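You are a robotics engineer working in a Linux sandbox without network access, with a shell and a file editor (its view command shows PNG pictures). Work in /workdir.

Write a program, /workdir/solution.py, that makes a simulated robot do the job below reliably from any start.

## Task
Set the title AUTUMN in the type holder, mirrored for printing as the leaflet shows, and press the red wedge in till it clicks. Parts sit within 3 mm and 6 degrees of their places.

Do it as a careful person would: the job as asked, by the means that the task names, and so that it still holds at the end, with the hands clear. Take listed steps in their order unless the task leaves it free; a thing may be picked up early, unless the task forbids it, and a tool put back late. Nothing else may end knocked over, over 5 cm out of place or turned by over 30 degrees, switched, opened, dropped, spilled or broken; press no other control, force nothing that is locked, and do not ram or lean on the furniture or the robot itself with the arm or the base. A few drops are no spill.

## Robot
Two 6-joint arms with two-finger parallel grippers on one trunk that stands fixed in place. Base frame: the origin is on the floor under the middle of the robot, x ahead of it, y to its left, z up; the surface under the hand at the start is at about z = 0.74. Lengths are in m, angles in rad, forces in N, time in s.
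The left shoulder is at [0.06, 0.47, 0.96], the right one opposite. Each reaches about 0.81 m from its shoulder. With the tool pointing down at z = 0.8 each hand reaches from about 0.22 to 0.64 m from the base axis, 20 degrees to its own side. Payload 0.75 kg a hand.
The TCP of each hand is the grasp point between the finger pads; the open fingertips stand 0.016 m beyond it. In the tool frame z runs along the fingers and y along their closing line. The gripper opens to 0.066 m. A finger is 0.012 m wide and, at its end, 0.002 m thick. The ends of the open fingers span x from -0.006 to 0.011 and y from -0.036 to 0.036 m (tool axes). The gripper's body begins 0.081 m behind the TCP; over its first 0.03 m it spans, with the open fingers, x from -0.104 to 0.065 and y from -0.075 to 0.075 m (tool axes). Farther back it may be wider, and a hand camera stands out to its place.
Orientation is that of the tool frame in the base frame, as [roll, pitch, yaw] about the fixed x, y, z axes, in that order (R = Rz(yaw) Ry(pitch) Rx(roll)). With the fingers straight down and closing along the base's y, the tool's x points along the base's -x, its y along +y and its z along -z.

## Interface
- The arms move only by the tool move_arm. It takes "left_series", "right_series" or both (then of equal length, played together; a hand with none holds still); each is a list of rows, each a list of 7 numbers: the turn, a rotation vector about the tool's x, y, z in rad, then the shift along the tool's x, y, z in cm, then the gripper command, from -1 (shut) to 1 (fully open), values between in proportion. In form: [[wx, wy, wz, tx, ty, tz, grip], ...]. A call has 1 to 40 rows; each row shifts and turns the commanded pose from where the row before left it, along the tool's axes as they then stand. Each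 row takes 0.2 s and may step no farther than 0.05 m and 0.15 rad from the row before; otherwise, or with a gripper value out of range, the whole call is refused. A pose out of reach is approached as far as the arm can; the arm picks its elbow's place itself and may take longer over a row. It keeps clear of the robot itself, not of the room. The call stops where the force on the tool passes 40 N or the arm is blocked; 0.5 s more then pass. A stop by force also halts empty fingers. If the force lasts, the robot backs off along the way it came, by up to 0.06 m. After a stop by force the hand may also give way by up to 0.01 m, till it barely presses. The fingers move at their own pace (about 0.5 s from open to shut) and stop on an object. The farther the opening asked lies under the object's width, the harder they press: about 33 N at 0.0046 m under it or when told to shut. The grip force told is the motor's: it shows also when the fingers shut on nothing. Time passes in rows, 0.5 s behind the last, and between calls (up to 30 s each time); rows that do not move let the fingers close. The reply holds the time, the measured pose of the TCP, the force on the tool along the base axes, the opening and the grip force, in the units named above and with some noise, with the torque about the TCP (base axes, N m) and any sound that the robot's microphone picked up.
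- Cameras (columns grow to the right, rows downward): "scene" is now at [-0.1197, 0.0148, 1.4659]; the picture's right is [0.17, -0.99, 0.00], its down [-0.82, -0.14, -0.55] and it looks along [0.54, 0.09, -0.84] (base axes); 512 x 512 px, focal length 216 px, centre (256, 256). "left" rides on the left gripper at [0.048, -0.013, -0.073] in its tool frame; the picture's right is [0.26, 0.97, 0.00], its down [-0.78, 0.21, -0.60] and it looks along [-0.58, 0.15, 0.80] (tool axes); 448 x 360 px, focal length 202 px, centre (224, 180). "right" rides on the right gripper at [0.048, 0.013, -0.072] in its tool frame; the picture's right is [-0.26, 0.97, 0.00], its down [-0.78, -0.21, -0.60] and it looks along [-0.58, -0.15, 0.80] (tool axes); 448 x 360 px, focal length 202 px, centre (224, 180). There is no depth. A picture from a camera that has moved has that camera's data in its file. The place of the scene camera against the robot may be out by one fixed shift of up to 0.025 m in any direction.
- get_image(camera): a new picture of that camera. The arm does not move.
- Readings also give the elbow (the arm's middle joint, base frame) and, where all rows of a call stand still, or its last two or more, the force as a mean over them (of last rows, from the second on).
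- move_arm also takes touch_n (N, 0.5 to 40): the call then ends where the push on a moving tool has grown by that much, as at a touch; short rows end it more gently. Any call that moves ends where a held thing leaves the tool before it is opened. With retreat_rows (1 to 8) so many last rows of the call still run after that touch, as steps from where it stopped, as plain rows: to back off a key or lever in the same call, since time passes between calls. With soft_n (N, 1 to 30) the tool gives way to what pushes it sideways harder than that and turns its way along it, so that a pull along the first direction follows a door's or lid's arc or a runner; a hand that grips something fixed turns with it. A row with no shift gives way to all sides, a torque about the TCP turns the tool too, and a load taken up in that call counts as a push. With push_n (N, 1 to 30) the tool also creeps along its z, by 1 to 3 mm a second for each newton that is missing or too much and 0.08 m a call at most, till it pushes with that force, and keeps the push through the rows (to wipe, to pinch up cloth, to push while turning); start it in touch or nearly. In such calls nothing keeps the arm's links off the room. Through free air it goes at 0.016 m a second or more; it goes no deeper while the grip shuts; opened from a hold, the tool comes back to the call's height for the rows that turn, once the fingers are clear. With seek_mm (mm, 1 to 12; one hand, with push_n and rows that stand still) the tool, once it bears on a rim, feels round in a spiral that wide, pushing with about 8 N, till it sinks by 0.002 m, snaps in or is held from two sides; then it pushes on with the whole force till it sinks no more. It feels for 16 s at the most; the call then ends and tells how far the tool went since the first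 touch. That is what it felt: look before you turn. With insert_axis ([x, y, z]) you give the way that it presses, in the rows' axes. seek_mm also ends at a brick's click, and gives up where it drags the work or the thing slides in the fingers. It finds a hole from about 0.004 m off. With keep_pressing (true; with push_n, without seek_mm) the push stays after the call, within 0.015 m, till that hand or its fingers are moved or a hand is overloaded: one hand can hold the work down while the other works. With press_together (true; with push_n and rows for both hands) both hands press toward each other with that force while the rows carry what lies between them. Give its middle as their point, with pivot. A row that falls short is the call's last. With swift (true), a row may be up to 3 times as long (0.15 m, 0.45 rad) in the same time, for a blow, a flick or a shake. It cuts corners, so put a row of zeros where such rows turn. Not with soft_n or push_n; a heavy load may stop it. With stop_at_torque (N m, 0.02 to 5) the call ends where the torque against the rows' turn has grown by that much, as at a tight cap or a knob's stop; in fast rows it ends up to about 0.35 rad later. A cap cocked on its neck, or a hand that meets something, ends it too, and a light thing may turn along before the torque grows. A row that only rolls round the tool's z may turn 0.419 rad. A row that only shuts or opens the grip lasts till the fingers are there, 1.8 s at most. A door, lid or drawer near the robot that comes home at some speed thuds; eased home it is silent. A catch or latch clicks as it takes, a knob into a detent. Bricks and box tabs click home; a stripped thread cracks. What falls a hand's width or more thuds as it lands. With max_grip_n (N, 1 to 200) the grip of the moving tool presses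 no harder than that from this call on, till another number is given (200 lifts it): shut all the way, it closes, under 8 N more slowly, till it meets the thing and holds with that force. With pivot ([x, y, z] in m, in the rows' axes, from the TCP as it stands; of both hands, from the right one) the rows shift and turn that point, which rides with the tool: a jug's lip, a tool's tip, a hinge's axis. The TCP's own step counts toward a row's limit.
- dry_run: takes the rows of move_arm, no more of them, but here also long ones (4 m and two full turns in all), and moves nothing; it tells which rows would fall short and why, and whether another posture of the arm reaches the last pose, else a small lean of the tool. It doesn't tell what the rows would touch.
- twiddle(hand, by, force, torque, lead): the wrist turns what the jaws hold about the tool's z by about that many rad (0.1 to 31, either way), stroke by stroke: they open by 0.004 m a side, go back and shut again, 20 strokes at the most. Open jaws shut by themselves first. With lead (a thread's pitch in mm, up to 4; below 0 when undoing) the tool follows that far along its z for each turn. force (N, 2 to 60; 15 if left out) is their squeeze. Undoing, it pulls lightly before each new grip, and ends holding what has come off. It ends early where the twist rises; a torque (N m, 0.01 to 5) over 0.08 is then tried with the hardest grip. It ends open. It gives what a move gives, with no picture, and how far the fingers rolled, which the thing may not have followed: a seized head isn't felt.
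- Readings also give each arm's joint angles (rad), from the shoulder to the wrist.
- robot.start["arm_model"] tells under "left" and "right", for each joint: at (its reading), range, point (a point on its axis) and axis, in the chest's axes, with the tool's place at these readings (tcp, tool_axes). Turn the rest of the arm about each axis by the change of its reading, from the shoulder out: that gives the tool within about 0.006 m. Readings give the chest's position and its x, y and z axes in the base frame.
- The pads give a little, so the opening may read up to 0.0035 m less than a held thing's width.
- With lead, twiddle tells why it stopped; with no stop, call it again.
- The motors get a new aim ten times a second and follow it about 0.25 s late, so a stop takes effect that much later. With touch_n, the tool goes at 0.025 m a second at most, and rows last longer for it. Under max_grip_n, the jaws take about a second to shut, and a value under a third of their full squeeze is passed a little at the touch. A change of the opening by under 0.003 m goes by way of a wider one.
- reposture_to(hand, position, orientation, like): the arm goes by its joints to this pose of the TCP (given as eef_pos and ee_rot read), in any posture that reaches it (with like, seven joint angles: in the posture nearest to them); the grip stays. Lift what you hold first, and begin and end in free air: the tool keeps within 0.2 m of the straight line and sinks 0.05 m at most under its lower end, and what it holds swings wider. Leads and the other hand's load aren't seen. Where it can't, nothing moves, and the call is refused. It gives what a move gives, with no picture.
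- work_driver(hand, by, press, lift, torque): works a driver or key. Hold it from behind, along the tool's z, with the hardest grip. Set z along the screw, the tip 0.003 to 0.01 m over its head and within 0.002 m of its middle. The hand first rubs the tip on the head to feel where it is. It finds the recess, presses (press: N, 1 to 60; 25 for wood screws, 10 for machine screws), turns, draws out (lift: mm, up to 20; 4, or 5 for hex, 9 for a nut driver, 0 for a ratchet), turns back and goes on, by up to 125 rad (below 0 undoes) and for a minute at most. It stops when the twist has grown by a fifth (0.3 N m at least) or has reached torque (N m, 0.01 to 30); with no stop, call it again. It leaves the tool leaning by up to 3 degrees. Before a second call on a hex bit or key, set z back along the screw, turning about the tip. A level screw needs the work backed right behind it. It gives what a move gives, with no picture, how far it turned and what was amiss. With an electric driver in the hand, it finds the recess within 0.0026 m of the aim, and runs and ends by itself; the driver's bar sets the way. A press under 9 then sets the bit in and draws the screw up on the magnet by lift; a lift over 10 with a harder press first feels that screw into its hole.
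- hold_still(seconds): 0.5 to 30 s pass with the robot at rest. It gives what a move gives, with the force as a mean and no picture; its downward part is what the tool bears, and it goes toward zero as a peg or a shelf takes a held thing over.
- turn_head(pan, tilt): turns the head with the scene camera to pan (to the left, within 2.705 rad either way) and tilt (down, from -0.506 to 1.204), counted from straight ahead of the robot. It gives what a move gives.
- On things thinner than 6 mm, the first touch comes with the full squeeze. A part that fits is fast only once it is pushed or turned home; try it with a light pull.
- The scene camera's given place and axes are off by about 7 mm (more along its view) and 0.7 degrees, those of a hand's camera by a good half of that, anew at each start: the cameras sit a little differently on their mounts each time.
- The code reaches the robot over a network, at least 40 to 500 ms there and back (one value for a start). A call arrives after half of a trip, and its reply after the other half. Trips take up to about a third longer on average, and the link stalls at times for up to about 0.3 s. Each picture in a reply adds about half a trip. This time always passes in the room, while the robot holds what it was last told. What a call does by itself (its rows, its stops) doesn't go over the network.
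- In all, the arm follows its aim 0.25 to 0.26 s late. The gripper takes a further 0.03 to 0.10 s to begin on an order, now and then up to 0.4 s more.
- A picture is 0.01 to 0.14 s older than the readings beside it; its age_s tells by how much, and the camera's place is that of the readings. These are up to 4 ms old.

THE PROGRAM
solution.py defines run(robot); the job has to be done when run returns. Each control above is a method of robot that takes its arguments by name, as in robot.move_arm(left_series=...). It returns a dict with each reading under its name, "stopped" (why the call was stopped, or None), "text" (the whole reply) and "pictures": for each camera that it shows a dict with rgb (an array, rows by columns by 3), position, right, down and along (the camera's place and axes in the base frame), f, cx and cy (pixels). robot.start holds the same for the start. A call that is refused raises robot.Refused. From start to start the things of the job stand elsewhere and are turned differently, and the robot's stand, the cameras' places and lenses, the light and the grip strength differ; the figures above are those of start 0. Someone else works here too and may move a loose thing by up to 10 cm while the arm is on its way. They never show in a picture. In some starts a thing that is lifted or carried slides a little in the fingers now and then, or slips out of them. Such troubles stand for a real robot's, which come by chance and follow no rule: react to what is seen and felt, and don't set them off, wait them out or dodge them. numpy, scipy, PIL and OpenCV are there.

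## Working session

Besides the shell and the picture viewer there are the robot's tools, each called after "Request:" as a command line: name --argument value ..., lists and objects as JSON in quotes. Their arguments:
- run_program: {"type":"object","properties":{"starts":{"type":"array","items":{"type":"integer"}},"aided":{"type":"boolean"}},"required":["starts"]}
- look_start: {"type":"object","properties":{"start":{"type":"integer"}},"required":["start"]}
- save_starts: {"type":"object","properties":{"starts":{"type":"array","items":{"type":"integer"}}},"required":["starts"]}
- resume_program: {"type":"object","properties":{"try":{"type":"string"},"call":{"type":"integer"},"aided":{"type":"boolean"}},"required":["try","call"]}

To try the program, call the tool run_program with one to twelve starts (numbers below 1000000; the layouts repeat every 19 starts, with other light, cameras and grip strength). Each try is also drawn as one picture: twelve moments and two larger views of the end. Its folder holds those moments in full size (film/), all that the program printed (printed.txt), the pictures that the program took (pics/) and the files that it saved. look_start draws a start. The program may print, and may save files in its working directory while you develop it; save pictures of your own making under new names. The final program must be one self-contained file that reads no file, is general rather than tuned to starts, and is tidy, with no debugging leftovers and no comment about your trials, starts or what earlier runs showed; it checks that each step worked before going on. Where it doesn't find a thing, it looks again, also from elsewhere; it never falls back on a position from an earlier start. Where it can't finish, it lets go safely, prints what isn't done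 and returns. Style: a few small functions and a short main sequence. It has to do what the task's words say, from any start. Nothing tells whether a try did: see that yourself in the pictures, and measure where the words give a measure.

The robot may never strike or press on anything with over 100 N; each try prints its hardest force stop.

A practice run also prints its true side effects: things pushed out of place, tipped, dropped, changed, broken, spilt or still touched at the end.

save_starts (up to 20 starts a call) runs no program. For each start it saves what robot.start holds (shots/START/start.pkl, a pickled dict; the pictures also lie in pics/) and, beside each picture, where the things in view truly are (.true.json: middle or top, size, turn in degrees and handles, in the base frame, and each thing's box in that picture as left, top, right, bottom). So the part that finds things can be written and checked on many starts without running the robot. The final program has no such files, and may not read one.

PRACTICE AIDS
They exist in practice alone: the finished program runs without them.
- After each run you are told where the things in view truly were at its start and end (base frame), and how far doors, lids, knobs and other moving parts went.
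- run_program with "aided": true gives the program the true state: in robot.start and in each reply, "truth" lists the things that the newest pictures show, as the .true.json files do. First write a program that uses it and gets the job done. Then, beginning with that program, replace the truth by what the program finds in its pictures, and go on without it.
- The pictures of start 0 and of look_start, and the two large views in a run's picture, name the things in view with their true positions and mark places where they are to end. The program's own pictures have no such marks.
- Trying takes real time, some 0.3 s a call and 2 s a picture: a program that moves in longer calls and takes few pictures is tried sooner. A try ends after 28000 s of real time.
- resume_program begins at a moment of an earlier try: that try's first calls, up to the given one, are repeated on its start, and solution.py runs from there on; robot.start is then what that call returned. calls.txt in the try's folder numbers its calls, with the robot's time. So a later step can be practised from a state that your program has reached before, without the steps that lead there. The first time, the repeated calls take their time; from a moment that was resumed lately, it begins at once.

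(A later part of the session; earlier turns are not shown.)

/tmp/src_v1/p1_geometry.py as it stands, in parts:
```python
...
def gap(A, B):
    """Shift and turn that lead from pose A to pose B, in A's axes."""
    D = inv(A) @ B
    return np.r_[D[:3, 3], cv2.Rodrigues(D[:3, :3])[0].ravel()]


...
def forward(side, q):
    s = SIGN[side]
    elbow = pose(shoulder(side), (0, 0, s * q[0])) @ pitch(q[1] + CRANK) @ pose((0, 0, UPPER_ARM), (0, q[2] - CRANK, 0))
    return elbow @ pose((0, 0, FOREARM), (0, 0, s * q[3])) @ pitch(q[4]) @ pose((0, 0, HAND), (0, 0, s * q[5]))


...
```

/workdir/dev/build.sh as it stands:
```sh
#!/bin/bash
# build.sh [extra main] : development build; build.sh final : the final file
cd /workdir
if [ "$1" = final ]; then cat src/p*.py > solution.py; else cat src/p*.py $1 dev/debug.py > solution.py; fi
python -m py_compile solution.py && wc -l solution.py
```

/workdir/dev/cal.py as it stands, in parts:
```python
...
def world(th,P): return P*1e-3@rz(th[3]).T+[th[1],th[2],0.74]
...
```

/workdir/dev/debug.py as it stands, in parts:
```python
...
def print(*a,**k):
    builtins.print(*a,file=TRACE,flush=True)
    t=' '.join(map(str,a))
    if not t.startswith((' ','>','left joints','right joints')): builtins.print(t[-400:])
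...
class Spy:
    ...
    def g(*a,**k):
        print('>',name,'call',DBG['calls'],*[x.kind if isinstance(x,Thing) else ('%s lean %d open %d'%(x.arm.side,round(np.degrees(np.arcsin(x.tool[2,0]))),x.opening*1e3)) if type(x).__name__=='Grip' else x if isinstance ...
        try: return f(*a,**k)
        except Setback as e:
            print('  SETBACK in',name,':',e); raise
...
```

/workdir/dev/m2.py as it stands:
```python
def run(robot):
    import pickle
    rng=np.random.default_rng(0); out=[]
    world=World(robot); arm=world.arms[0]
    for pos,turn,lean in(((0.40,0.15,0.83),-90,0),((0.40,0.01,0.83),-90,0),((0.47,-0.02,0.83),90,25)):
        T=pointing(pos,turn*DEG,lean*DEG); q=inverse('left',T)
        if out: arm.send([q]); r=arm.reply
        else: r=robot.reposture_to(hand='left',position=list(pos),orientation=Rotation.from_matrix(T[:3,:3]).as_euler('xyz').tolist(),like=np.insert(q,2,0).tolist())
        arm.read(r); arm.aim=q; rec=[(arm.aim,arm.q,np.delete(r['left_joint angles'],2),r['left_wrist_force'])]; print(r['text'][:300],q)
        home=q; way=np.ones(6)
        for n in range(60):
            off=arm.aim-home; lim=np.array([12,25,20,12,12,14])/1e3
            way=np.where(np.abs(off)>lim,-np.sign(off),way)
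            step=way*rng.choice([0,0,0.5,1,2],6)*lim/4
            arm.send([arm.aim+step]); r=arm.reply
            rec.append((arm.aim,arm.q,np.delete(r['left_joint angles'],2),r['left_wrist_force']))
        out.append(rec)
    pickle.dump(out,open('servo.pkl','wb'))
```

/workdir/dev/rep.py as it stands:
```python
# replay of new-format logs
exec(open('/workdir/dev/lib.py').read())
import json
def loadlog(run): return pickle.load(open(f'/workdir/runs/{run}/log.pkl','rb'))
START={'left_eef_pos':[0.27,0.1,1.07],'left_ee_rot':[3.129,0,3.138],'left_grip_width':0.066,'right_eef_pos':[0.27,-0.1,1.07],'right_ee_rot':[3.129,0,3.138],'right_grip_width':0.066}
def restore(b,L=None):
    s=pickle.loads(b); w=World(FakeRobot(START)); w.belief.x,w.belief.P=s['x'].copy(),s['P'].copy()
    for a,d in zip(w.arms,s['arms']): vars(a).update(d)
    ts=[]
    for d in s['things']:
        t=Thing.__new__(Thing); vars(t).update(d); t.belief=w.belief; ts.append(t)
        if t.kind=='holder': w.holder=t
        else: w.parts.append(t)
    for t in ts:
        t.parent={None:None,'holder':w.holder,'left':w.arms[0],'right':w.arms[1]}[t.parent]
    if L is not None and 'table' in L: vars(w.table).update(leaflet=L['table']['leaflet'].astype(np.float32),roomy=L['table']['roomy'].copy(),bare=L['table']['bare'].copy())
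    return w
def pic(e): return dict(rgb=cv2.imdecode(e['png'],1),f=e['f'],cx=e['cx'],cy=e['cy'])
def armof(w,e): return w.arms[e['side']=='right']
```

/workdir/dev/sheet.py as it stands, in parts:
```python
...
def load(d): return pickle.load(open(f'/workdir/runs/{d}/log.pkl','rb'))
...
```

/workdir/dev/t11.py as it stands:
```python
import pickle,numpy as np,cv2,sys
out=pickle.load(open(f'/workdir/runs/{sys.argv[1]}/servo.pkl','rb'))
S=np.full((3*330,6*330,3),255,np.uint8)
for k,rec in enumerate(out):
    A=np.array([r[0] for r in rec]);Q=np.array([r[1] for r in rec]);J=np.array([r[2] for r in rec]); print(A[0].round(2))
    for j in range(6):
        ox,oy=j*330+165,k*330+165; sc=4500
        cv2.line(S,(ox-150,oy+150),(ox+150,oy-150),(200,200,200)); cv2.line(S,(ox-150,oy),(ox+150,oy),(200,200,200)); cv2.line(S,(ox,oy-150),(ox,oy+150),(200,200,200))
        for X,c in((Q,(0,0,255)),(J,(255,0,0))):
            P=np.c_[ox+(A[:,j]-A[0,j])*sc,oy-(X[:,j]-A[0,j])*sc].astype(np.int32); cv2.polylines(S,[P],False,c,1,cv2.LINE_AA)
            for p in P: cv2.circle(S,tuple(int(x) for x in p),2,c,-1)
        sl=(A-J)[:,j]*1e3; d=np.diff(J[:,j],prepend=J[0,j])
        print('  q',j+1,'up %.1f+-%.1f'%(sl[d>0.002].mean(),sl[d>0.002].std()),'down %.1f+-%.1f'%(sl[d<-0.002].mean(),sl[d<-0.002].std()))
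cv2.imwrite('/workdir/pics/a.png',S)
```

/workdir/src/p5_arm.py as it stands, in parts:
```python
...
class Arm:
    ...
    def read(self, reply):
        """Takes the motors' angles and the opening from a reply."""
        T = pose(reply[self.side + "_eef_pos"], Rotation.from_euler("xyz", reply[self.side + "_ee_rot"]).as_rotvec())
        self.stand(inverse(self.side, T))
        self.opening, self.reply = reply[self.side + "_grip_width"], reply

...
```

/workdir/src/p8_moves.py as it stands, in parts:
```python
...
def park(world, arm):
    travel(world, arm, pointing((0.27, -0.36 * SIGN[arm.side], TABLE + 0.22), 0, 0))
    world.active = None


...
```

View /workdir/pics/a.png

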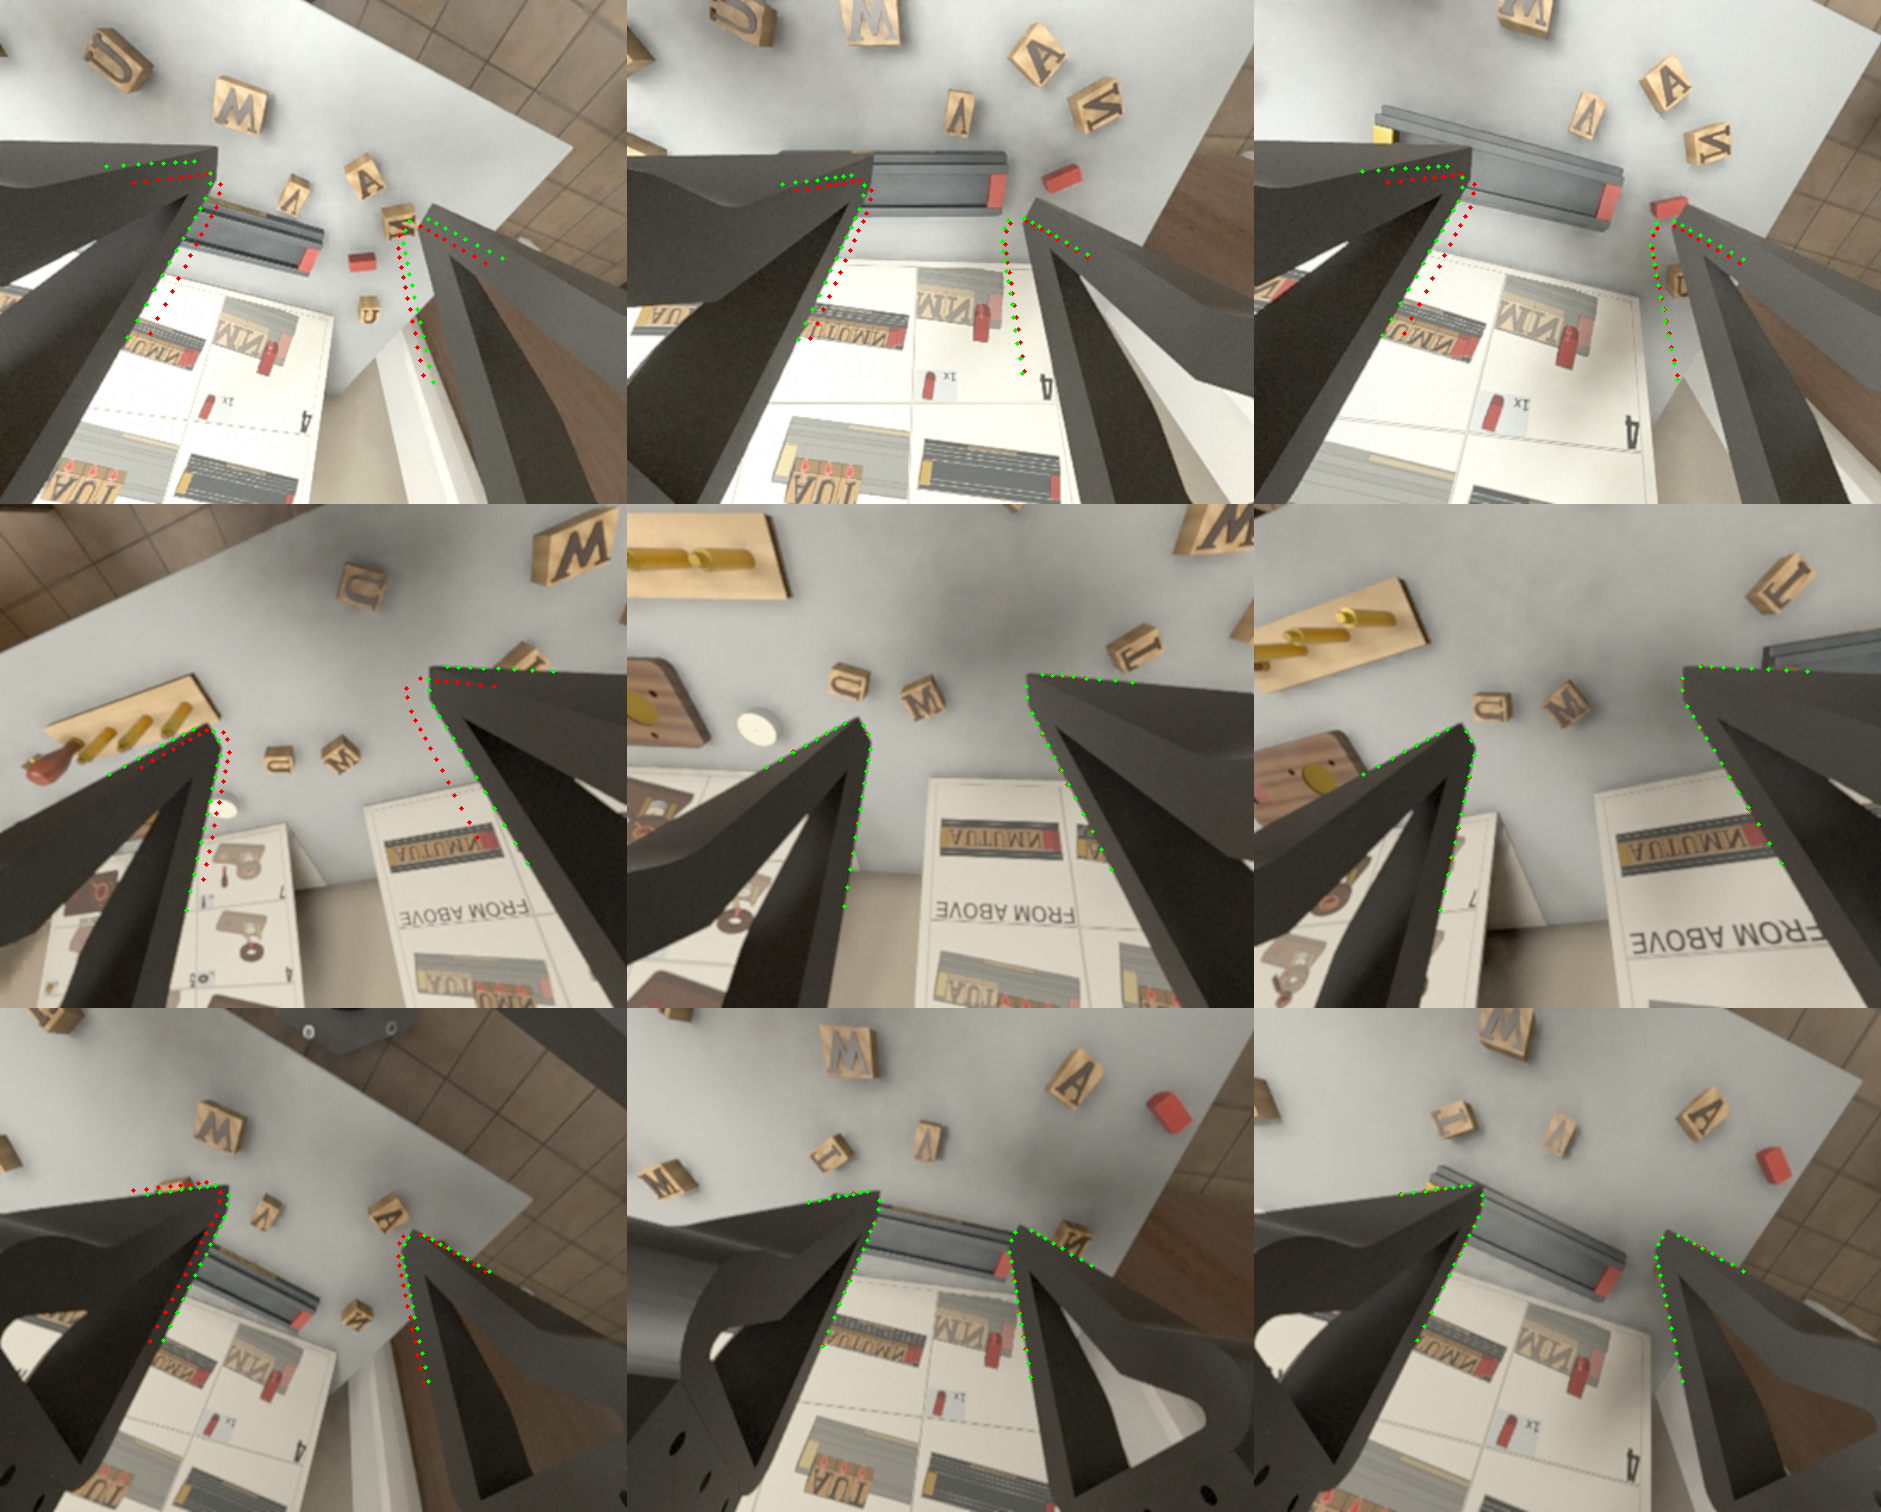

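```bash
cd /workdir; grep '!!' runs/012_start6/trace.txt; python - <<'EOF'
s=open('dev/m2.py').read()
s=s.replace("arm=world.arms[0]\n","arm=world.arms[0]; park(world,world.arms[1])\n")
open('dev/m2.py','w').write(s)
EOF
dev/build.sh dev/m2.py
```

```text
  !! call 62 None ['left hand out of reach, approached as far as the arm can: row 12 (row 12: the arm would meet the other arm; short by 0.005 m and 0.0 rad)']
1253 solution.py
```

Request:
run_program --starts '[6]' --aided true

```text
start 6: the program ran to its end; ended at 166 s after 184 calls; force stops 0; side effects: none; picture: runs/013_start6/film.png
truly, at the start (base frame, m): type holder middle [0.444, 0.094, 0.753], turned -88.0 degrees; letter-a type block middle [0.341, 0.198, 0.752], turned 145.0 degrees; letter-u type block middle [0.329, 0.0, 0.752], turned 156.0 degrees; letter-t type block middle [0.424, -0.117, 0.752], turned 152.0 degrees; letter-u type block middle [0.499, 0.29, 0.752], turned 112.0 degrees; letter-m type block middle [0.351, -0.097, 0.752], turned 115.0 degrees; letter-n type block middle [0.37, 0.253, 0.752], turned 33.0 degrees; locking wedge middle [0.43, 0.243, 0.75], turned -152.0 degrees; letter-w type block middle [0.326, 0.083, 0.752], turned -86.0 degrees; stove pillar middle [0.346, -0.231, 0.773], turned -90.0 degrees; letter-v type block middle [0.381, 0.145, 0.752], turned -95.0 degrees; stove pillar middle [0.346, -0.277, 0.773], turned -90.0 degrees; type leaflet middle [0.627, 0.046, 0.873], turned -90.0 degrees; door lever middle [0.606, 0.562, 1.021], turned to -0.0 degrees (shut 0.0, open 40.0); pillar rack middle [0.346, -0.3, 0.746], turned -90.0 degrees; stove pillar middle [0.346, -0.323, 0.773], turned -90.0 degrees
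truly, at the end (base frame, m): type holder middle [0.444, 0.094, 0.753], turned -88.0 degrees; letter-a type block middle [0.341, 0.198, 0.752], turned 145.0 degrees; letter-u type block middle [0.329, 0.0, 0.752], turned 156.0 degrees; letter-t type block middle [0.424, -0.117, 0.752], turned 152.0 degrees; letter-u type block middle [0.499, 0.29, 0.752], turned 112.0 degrees; letter-m type block middle [0.351, -0.097, 0.752], turned 115.0 degrees; letter-n type block middle [0.37, 0.253, 0.752], turned 33.0 degrees; locking wedge middle [0.43, 0.243, 0.75], turned -152.0 degrees; letter-w type block middle [0.326, 0.083, 0.752], turned -86.0 degrees; type leaflet middle [0.627, 0.046, 0.873], turned -90.0 degrees; letter-v type block middle [0.381, 0.145, 0.752], turned -95.0 degrees; seal handle middle [0.346, -0.369, 0.777], turned -90.0 degrees; stove pillar middle [0.346, -0.323, 0.773], turned -90.0 degrees; stove pillar middle [0.346, -0.277, 0.773], turned -90.0 degrees; pillar rack middle [0.346, -0.3, 0.746], turned -90.0 degrees; stove pillar middle [0.346, -0.231, 0.773], turned -90.0 degrees
truly, parts that move: door lever turns from 0 (shut) to 40 (open) degrees: -0 at the start, -0 to -0 on the way, -0 at the end
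time_s: 8.2
left_eef_pos: [0.3945, 0.1548, 0.8243]
left_ee_rot: [-3.122, -0.014, 1.574]
left_wrist_force: [-7.4, 5.8, 2.1]
left_torque: [0.22, 0.1, -0.03]
left_grip_width: 0.0659
left_grasp_force: 0.1
left_joint angles: [0.754, 0.56, 0.0, 1.569, 0.002, 1.037, -0.815]
left_elbow: [0.2132, 0.3259, 1.1 [ 0.755  0.555  1.553  0.     1.034 -0.816]
time_s: 60.0
left_eef_pos: [0.3993, 0.0144, 0.8214]
left_ee_rot: [-3.134, -0.011, 1.571]
left_wrist_force: [-8.8, 11.7, 0.3]
left_torque: [-0.16, -0.18, -0.07]
left_grip_width: 0.0659
left_grasp_force: 0.1
left_joint angles: [0.93, 0.944, 0.0, 0.848, -0.002, 1.361, -0.641]
left_elbow: [0.2258, 0.246 [ 0.934  0.941  0.826  0.     1.375 -0.637]
time_s: 115.3
left_eef_pos: [0.4661, -0.0164, 0.8193]
left_ee_rot: [3.128, -0.419, -1.572]
left_wrist_force: [-10.3, 10.1, 1.6]
left_torque: [0.04, -0.02, -0.02]
left_grip_width: 0.0659
left_grasp_force: 0.1
left_joint angles: [0.78, 0.997, 0.0, 0.813, 0.349, 1.065, 2.217]
left_elbow: [0.262, 0.2701 [0.78  0.989 0.797 0.35  1.067 2.225]
done: calls 184 looks 0 real 127s
```

```bash
cd /workdir; python dev/t11.py 013_start6
```

```text
[ 0.76  0.56  1.55  0.    1.03 -0.82]
  q 1 up 2.4+-1.0 down -1.3+-1.7
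  q 2 up -6.5+-2.5 down -34.8+-1.9
  q 3 up -3.0+-2.7 down -9.0+-2.8
  q 4 up 1.3+-2.4 down 0.1+-2.6
  q 5 up -0.9+-3.6 down -0.4+-3.1
  q 6 up 1.0+-2.5 down 0.8+-2.6
[ 0.93  0.94  0.83  0.    1.37 -0.64]
  q 1 up 1.9+-0.9 down -1.6+-1.1
  q 2 up -10.5+-5.7 down -36.2+-5.3
  q 3 up -9.0+-4.8 down -8.5+-4.2
  q 4 up 1.8+-2.2 down 0.2+-2.8
  q 5 up -1.3+-3.5 down 0.9+-4.5
  q 6 up 2.0+-2.2 down 0.2+-3.1
[0.78 0.99 0.8  0.35 1.07 2.23]
  q 1 up 3.3+-1.2 down -0.5+-1.6
  q 2 up -10.5+-3.8 down -36.1+-8.1
  q 3 up -10.8+-5.0 down -8.1+-6.1
  q 4 up 1.4+-2.8 down 0.1+-2.6
  q 5 up 1.4+-4.7 down 2.3+-6.1
  q 6 up 3.3+-3.2 down 2.0+-3.9
```

View /workdir/pics/a.png

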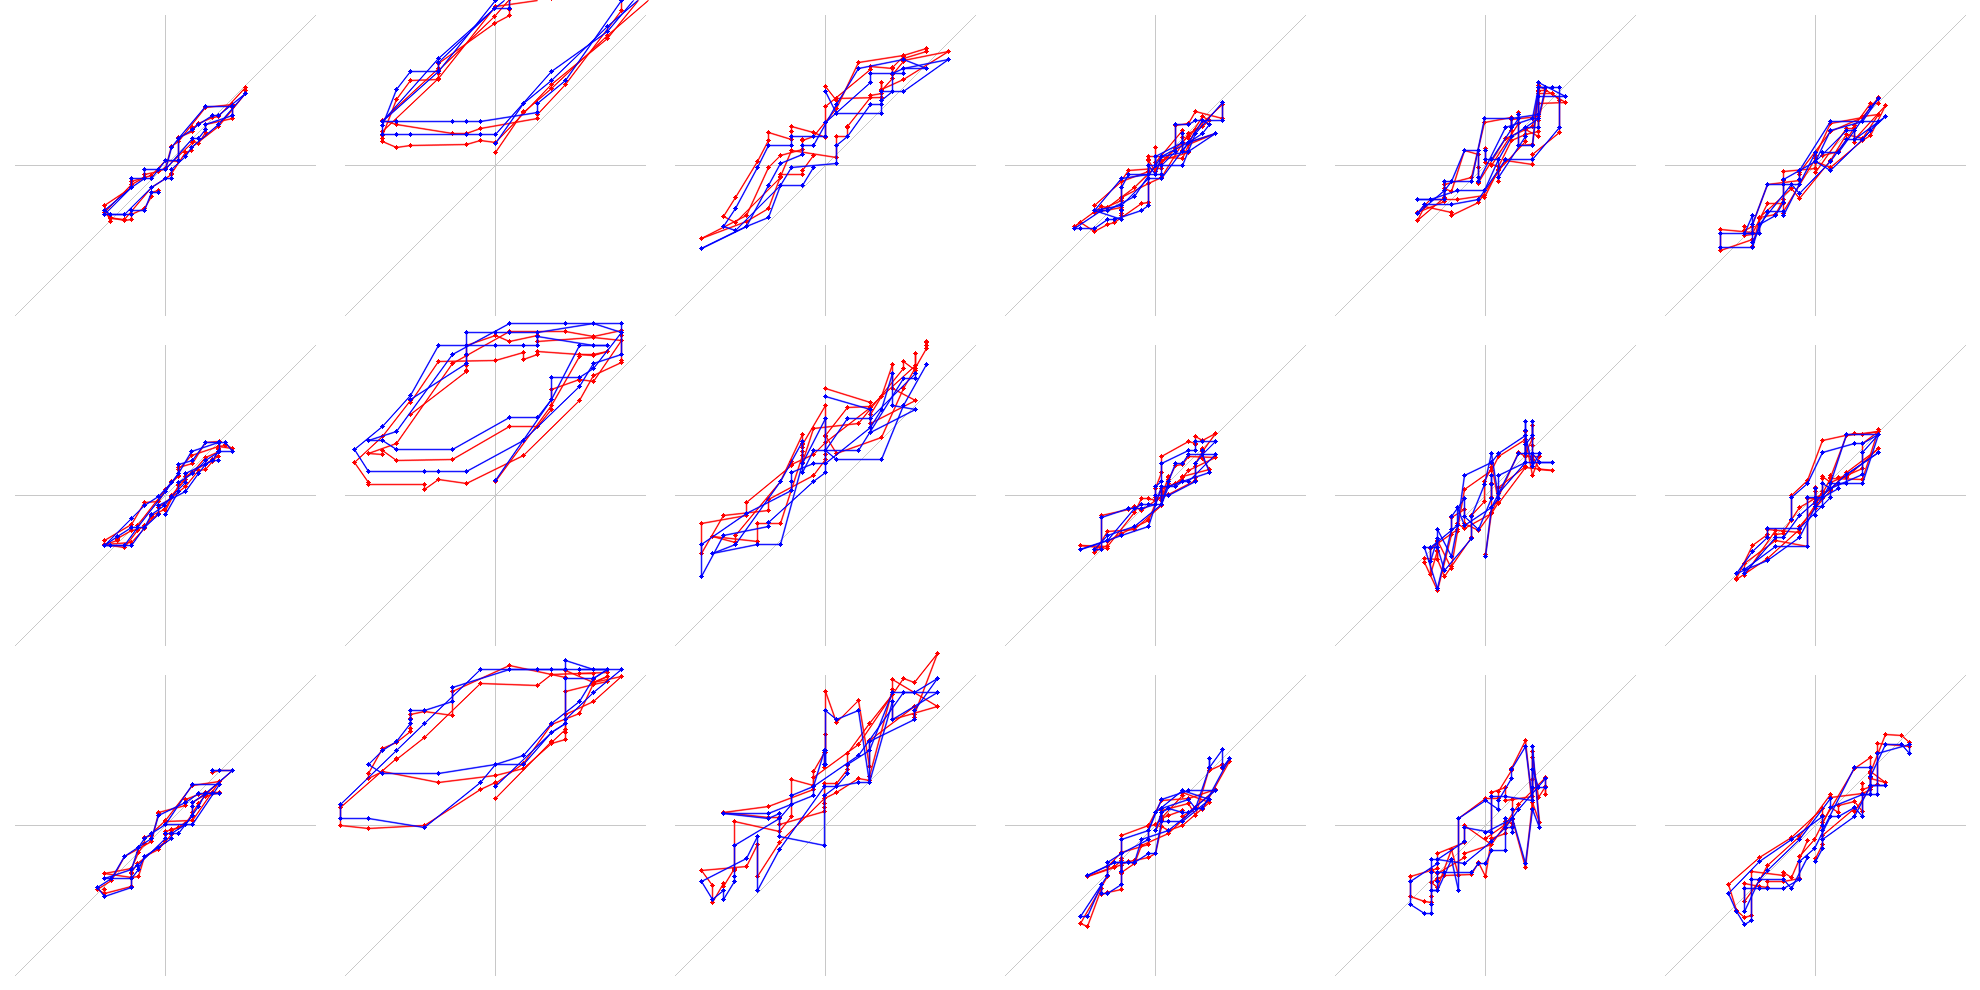

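```bash
cd /workdir; cat > dev/t12.py <<'EOF'
exec(open('/workdir/dev/rep.py').read())
from scipy.optimize import least_squares
out=pickle.load(open('/workdir/runs/013_start6/servo.pkl','rb'))
for rec in out:
    A=np.array([r[0] for r in rec]);Q=np.array([r[1] for r in rec]);J=np.array([r[2] for r in rec])
    def sim(p):
        c,w=p[:6]/1e3,np.abs(p[6:])/1e3; q=Q[0].copy(); o=[q]
        for a in A[1:]:
            q=np.clip(q,a-c-w/2,a-c+w/2); o.append(q)
        return np.array(o)
    def cart(S):
        E=[]
        for s,q in zip(S,Q):
            F=forward('left',s); g=gap(F,forward('left',q)); E.append(np.r_[F[:3,:3]@g[:3],F[:3,:3]@g[3:]]*1e3)
        return np.array(E)
    r=least_squares(lambda p:(cart(sim(p))*[1,1,1,.2,.2,.2]).ravel(),np.r_[0,-20,-7,0,0,0,4,28,8,3,3,3.])
    S=sim(r.x); E=cart(S); print('centre',r.x[:6].round(1),'width',np.abs(r.x[6:]).round(1),'\n joint res',((Q-S)*1e3).std(0).round(1),'cart res',E.std(0).round(2))
    R=(Q-S)*1e3; D=np.diff(A,axis=0,prepend=A[:1])*1e3
    print(' corr\n',np.corrcoef(R.T).round(1)); 
    X=np.c_[D,np.ones(len(D))]; B=np.linalg.lstsq(X,R,rcond=None)[0]; print(' on last step\n',B[:6].T.round(2),'left',(R-X@B).std(0).round(1))
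    print(' autocorr',[np.corrcoef(R[1:,j],R[:-1,j])[0,1].round(1) for j in range(6)])
print(np.c_[D,R].round(1)[:30])
EOF
python dev/t12.py
```

```text
centre [  0.5 -19.5  -7.6   0.7   0.6   0.2] width [ 3.9 25.1  8.6  3.2  4.2  2.1] 
 joint res [1.4 2.4 3.2 2.3 3.4 2.6] cart res [0.78 0.76 1.01 2.73 3.54 2.45]
 corr
 [[ 1.  -0.2 -0.1 -0.7  0.   0.5]
 [-0.2  1.  -0.5  0.3  0.5 -0.1]
 [-0.1 -0.5  1.   0.  -0.5 -0. ]
 [-0.7  0.3  0.   1.   0.1 -0.5]
 [ 0.   0.5 -0.5  0.1  1.   0.1]
 [ 0.5 -0.1 -0.  -0.5  0.1  1. ]]
 on last step
 [[-0.22  0.08  0.01  0.03  0.04 -0.03]
 [-0.1  -0.16 -0.11  0.07  0.08 -0.24]
 [ 0.26  0.04 -0.04 -0.22  0.12  0.08]
 [ 0.22 -0.1   0.01 -0.11  0.02 -0.08]
 [-0.13  0.05 -0.07 -0.07 -0.24 -0.11]
 [-0.3   0.06  0.07  0.14  0.11 -0.22]] left [1.3 1.7 2.9 2.  3.1 2.3]
 autocorr [np.float64(0.3), np.float64(0.6), np.float64(0.5), np.float64(0.3), np.float64(0.3), np.float64(0.3)]
centre [  0.4 -21.7 -11.6   0.4   1.9   0.3] width [ 4.  30.1  3.9  2.4  5.6  3.3] 
 joint res [1.2 2.5 4.5 2.2 3.9 2.9] cart res [0.54 0.8  1.46 3.21 2.64 2.43]
 corr
 [[ 1.  -0.1 -0.2 -0.6  0.1  0.5]
 [-0.1  1.  -0.4  0.   0.3 -0.1]
 [-0.2 -0.4  1.  -0.1 -0.7 -0. ]
 [-0.6  0.  -0.1  1.   0.  -0.4]
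 [ 0.1  0.3 -0.7  0.   1.   0.2]
 [ 0.5 -0.1 -0.  -0.4  0.2  1. ]]
 on last step
 [[-0.05  0.03  0.05  0.11 -0.03  0.04]
 [-0.22 -0.08 -0.04  0.02  0.12 -0.01]
 [ 0.17 -0.05 -0.06  0.16 -0.1   0.06]
 [-0.11 -0.01 -0.04 -0.31  0.03  0.05]
 [ 0.17 -0.08 -0.1  -0.18  0.19  0.08]
 [ 0.24  0.05  0.    0.36 -0.11 -0.19]] left [1.1 2.4 4.4 1.9 3.7 2.5]
 autocorr [np.float64(0.4), np.float64(0.5), np.float64(0.5), np.float64(0.3), np.float64(0.4), np.float64(0.3)]
centre [  1.2 -22.8 -11.1   2.2   1.6   0.6] width [ 4.4 27.6  7.1  3.3  0.1  5.1] 
 joint res [1.3 3.  6.4 2.3 5.2 2.9] cart res [0.72 0.69 1.25 2.77 2.64 1.96]
 corr
 [[ 1.  -0.1  0.1 -0.5 -0.2  0.5]
 [-0.1  1.  -0.8 -0.3  0.7  0.3]
 [ 0.1 -0.8  1.   0.4 -0.8 -0.4]
 [-0.5 -0.3  0.4  1.  -0.4 -0.7]
 [-0.2  0.7 -0.8 -0.4  1.   0.4]
 [ 0.5  0.3 -0.4 -0.7  0.4  1. ]]
 on last step
 [[-0.2   0.07  0.03 -0.05  0.12 -0.02]
 [-0.22 -0.09 -0.09  0.36 -0.18  0.01]
 [ 0.46  0.18  0.14 -0.55  0.58 -0.1 ]
 [ 0.13 -0.03  0.05 -0.15  0.15 -0.02]
 [-0.3  -0.11 -0.14  0.31 -0.86  0.05]
 [-0.19  0.04 -0.01 -0.06 -0.12 -0.14]] left [1.1 2.5 5.4 2.2 3.9 2.7]
 autocorr [np.float64(0.2), np.float64(0.6), np.float64(0.6), np.float64(0.3), np.float64(0.3), np.float64(0.3)]
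[[  0.    0.    0.    0.    0.    0.    0.    0.    0.    0.    0.    0. ]
 [  6.   12.5   0.    1.5   6.    1.7  -1.6  -3.    1.4   2.3  -3.3  -2.9]
 [  6.    0.    0.    0.    3.    0.    1.   -3.2  15.1   2.6 -17.   -1. ]
 [  0.    3.1   2.5   0.    1.5   7.    1.1  -3.5   8.1   2.8  -3.8  -1.9]
 [ -6.    0.    5.    1.5   1.5   0.    1.7  -4.1  12.6   2.9  -9.8  -2.7]
 [ -6.    0.    2.5   3.   -1.5   3.5  -0.1   5.   -4.7   1.    7.4  -0.8]
 [  0.    6.3   0.    0.    0.    0.    0.1   0.4   1.1  -0.2  -2.7  -0.6]
 [ -3.    3.1  10.    1.5  -6.    0.    0.   -2.1  -1.2  -0.8   2.4   1.4]
 [  0.    0.    0.    6.    0.    0.   -0.4  -0.2  -3.8  -1.7   5.4   2.3]
 [ -1.5 -12.5   0.   -6.   -3.    0.    0.7  -0.6  -3.   -1.1   7.2   2.9]
 [  0.   -3.1   5.   -6.    0.    3.5  -0.6  -3.1   5.6   4.5  -4.4  -3.1]
 [ -1.5 -12.5  -5.   -3.   -6.   -3.5  -1.2  -2.1  -1.    2.    6.   -2.3]
 [  0.  -12.5  -2.5  -6.    0.    0.   -1.2  -1.6   0.4   5.7   2.   -4.7]
 [ -1.5  -6.2 -10.    0.   -6.   -1.7  -3.3  -0.2  -4.2   0.5   5.6  -5.4]
 [ -6.    0.  -10.    0.    0.   -7.    1.7  -0.2  -1.5  -2.7   2.4   0.6]
 [  6.    0.    0.    0.   -6.    0.   -0.9   0.   -4.2  -2.6   6.5   1.3]
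 [  1.5 -12.5 -10.    0.    0.   -7.   -2.    1.5   2.    0.3   2.1  -1.1]
 [  1.5   0.  -10.   -1.5   3.   -7.    0.8  -2.4  10.7   0.2  -1.8  -0.6]
 [  3.    6.2  10.   -6.    1.5  -1.7  -0.6  -3.1   6.6   4.1  -3.7  -2.1]
 [  3.   12.5   2.5   6.    0.   -3.5  -0.3  -2.5   4.1   3.4  -2.4  -3.2]
 [  0.   12.5   0.    3.    0.    0.    0.1   1.9   2.6   1.8   3.7   0.8]
 [  0.    3.1  10.    0.    0.    3.5   0.7   0.4  -4.6   1.8   3.6  -0. ]
 [  0.    0.    0.    1.5   1.5   1.7   0.8   0.3  -3.7   0.4   1.3  -0.3]
 [  0.    6.2   0.    3.    6.    0.    0.7  -1.6  -1.6  -1.9  -1.2   1. ]
 [  0.    6.2   0.    1.5   0.    3.5   0.5   0.7  -2.9  -2.4  -0.3  -2.5]
 [  3.    6.3   0.    1.5   6.    3.5  -1.1  -3.    1.6   2.1  -4.2  -5.2]
 [  3.    3.1   2.5   1.5   3.    0.    0.6   0.4  -0.9  -0.3  -2.8  -0.5]
 [  1.5   0.    2.5   3.    3.    3.5   0.9   1.4  -0.2  -2.3  -1.4  -0.1]
 [  0.    0.    0.    6.    0.    3.5   1.5   0.8   0.5  -3.2  -1.4   3.5]
 [  0.    3.1   0.   -6.    6.    1.7   0.6  -0.9   3.2   1.8  -1.4   0.7]]
```

```bash
cd /workdir; ls; ls src dev runs; wc -l src/*.py; cat dev/build.sh
```

```text
__pycache__
dev
pics
runs
shots
solution.py
src
start0
dev:
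004_start12.txt
006_start126.txt
008_start18.txt
008_start31.txt
008_start63.txt
base.py
build.sh
c126b.pkl
cal.py
cal2.py
cal3.py
cal4.py
debug.py
e1.py
e2.py
e3.py
e4.py
e5.py
fing0.py
fing1.py
lib.py
m1.py
m2.py
rep.py
rep1.py
sheet.py
t1.py
t10.py
t11.py
t12.py
t2.py
t3.py
t4.py
t5.py
t6.py
t7.py
t8.py
t9.py
vs.py

runs:
002_start13
003_start0
004_start12
006_start126
007_start50
008_start18
008_start31
008_start58
008_start63
009_start0
009_start1
009_start17
010_start1
010_start12
010_start6
011_start6
012_start6
013_start6

src:
p1_geometry.py
p2_shapes.py
p3_vision.py
p4_belief.py
p5_arm.py
p6_world.py
p7_room.py
p8_moves.py
p9_work.py
   84 src/p1_geometry.py
   96 src/p2_shapes.py
  173 src/p3_vision.py
   80 src/p4_belief.py
  128 src/p5_arm.py
  163 src/p6_world.py
   97 src/p7_room.py
   97 src/p8_moves.py
  209 src/p9_work.py
 1127 total
#!/bin/bash
# build.sh [extra main] : development build; build.sh final : the final file
cd /workdir
if [ "$1" = final ]; then cat src/p*.py > solution.py; else cat src/p*.py $1 dev/debug.py > solution.py; fi
python -m py_compile solution.py && wc -l solution.py
```

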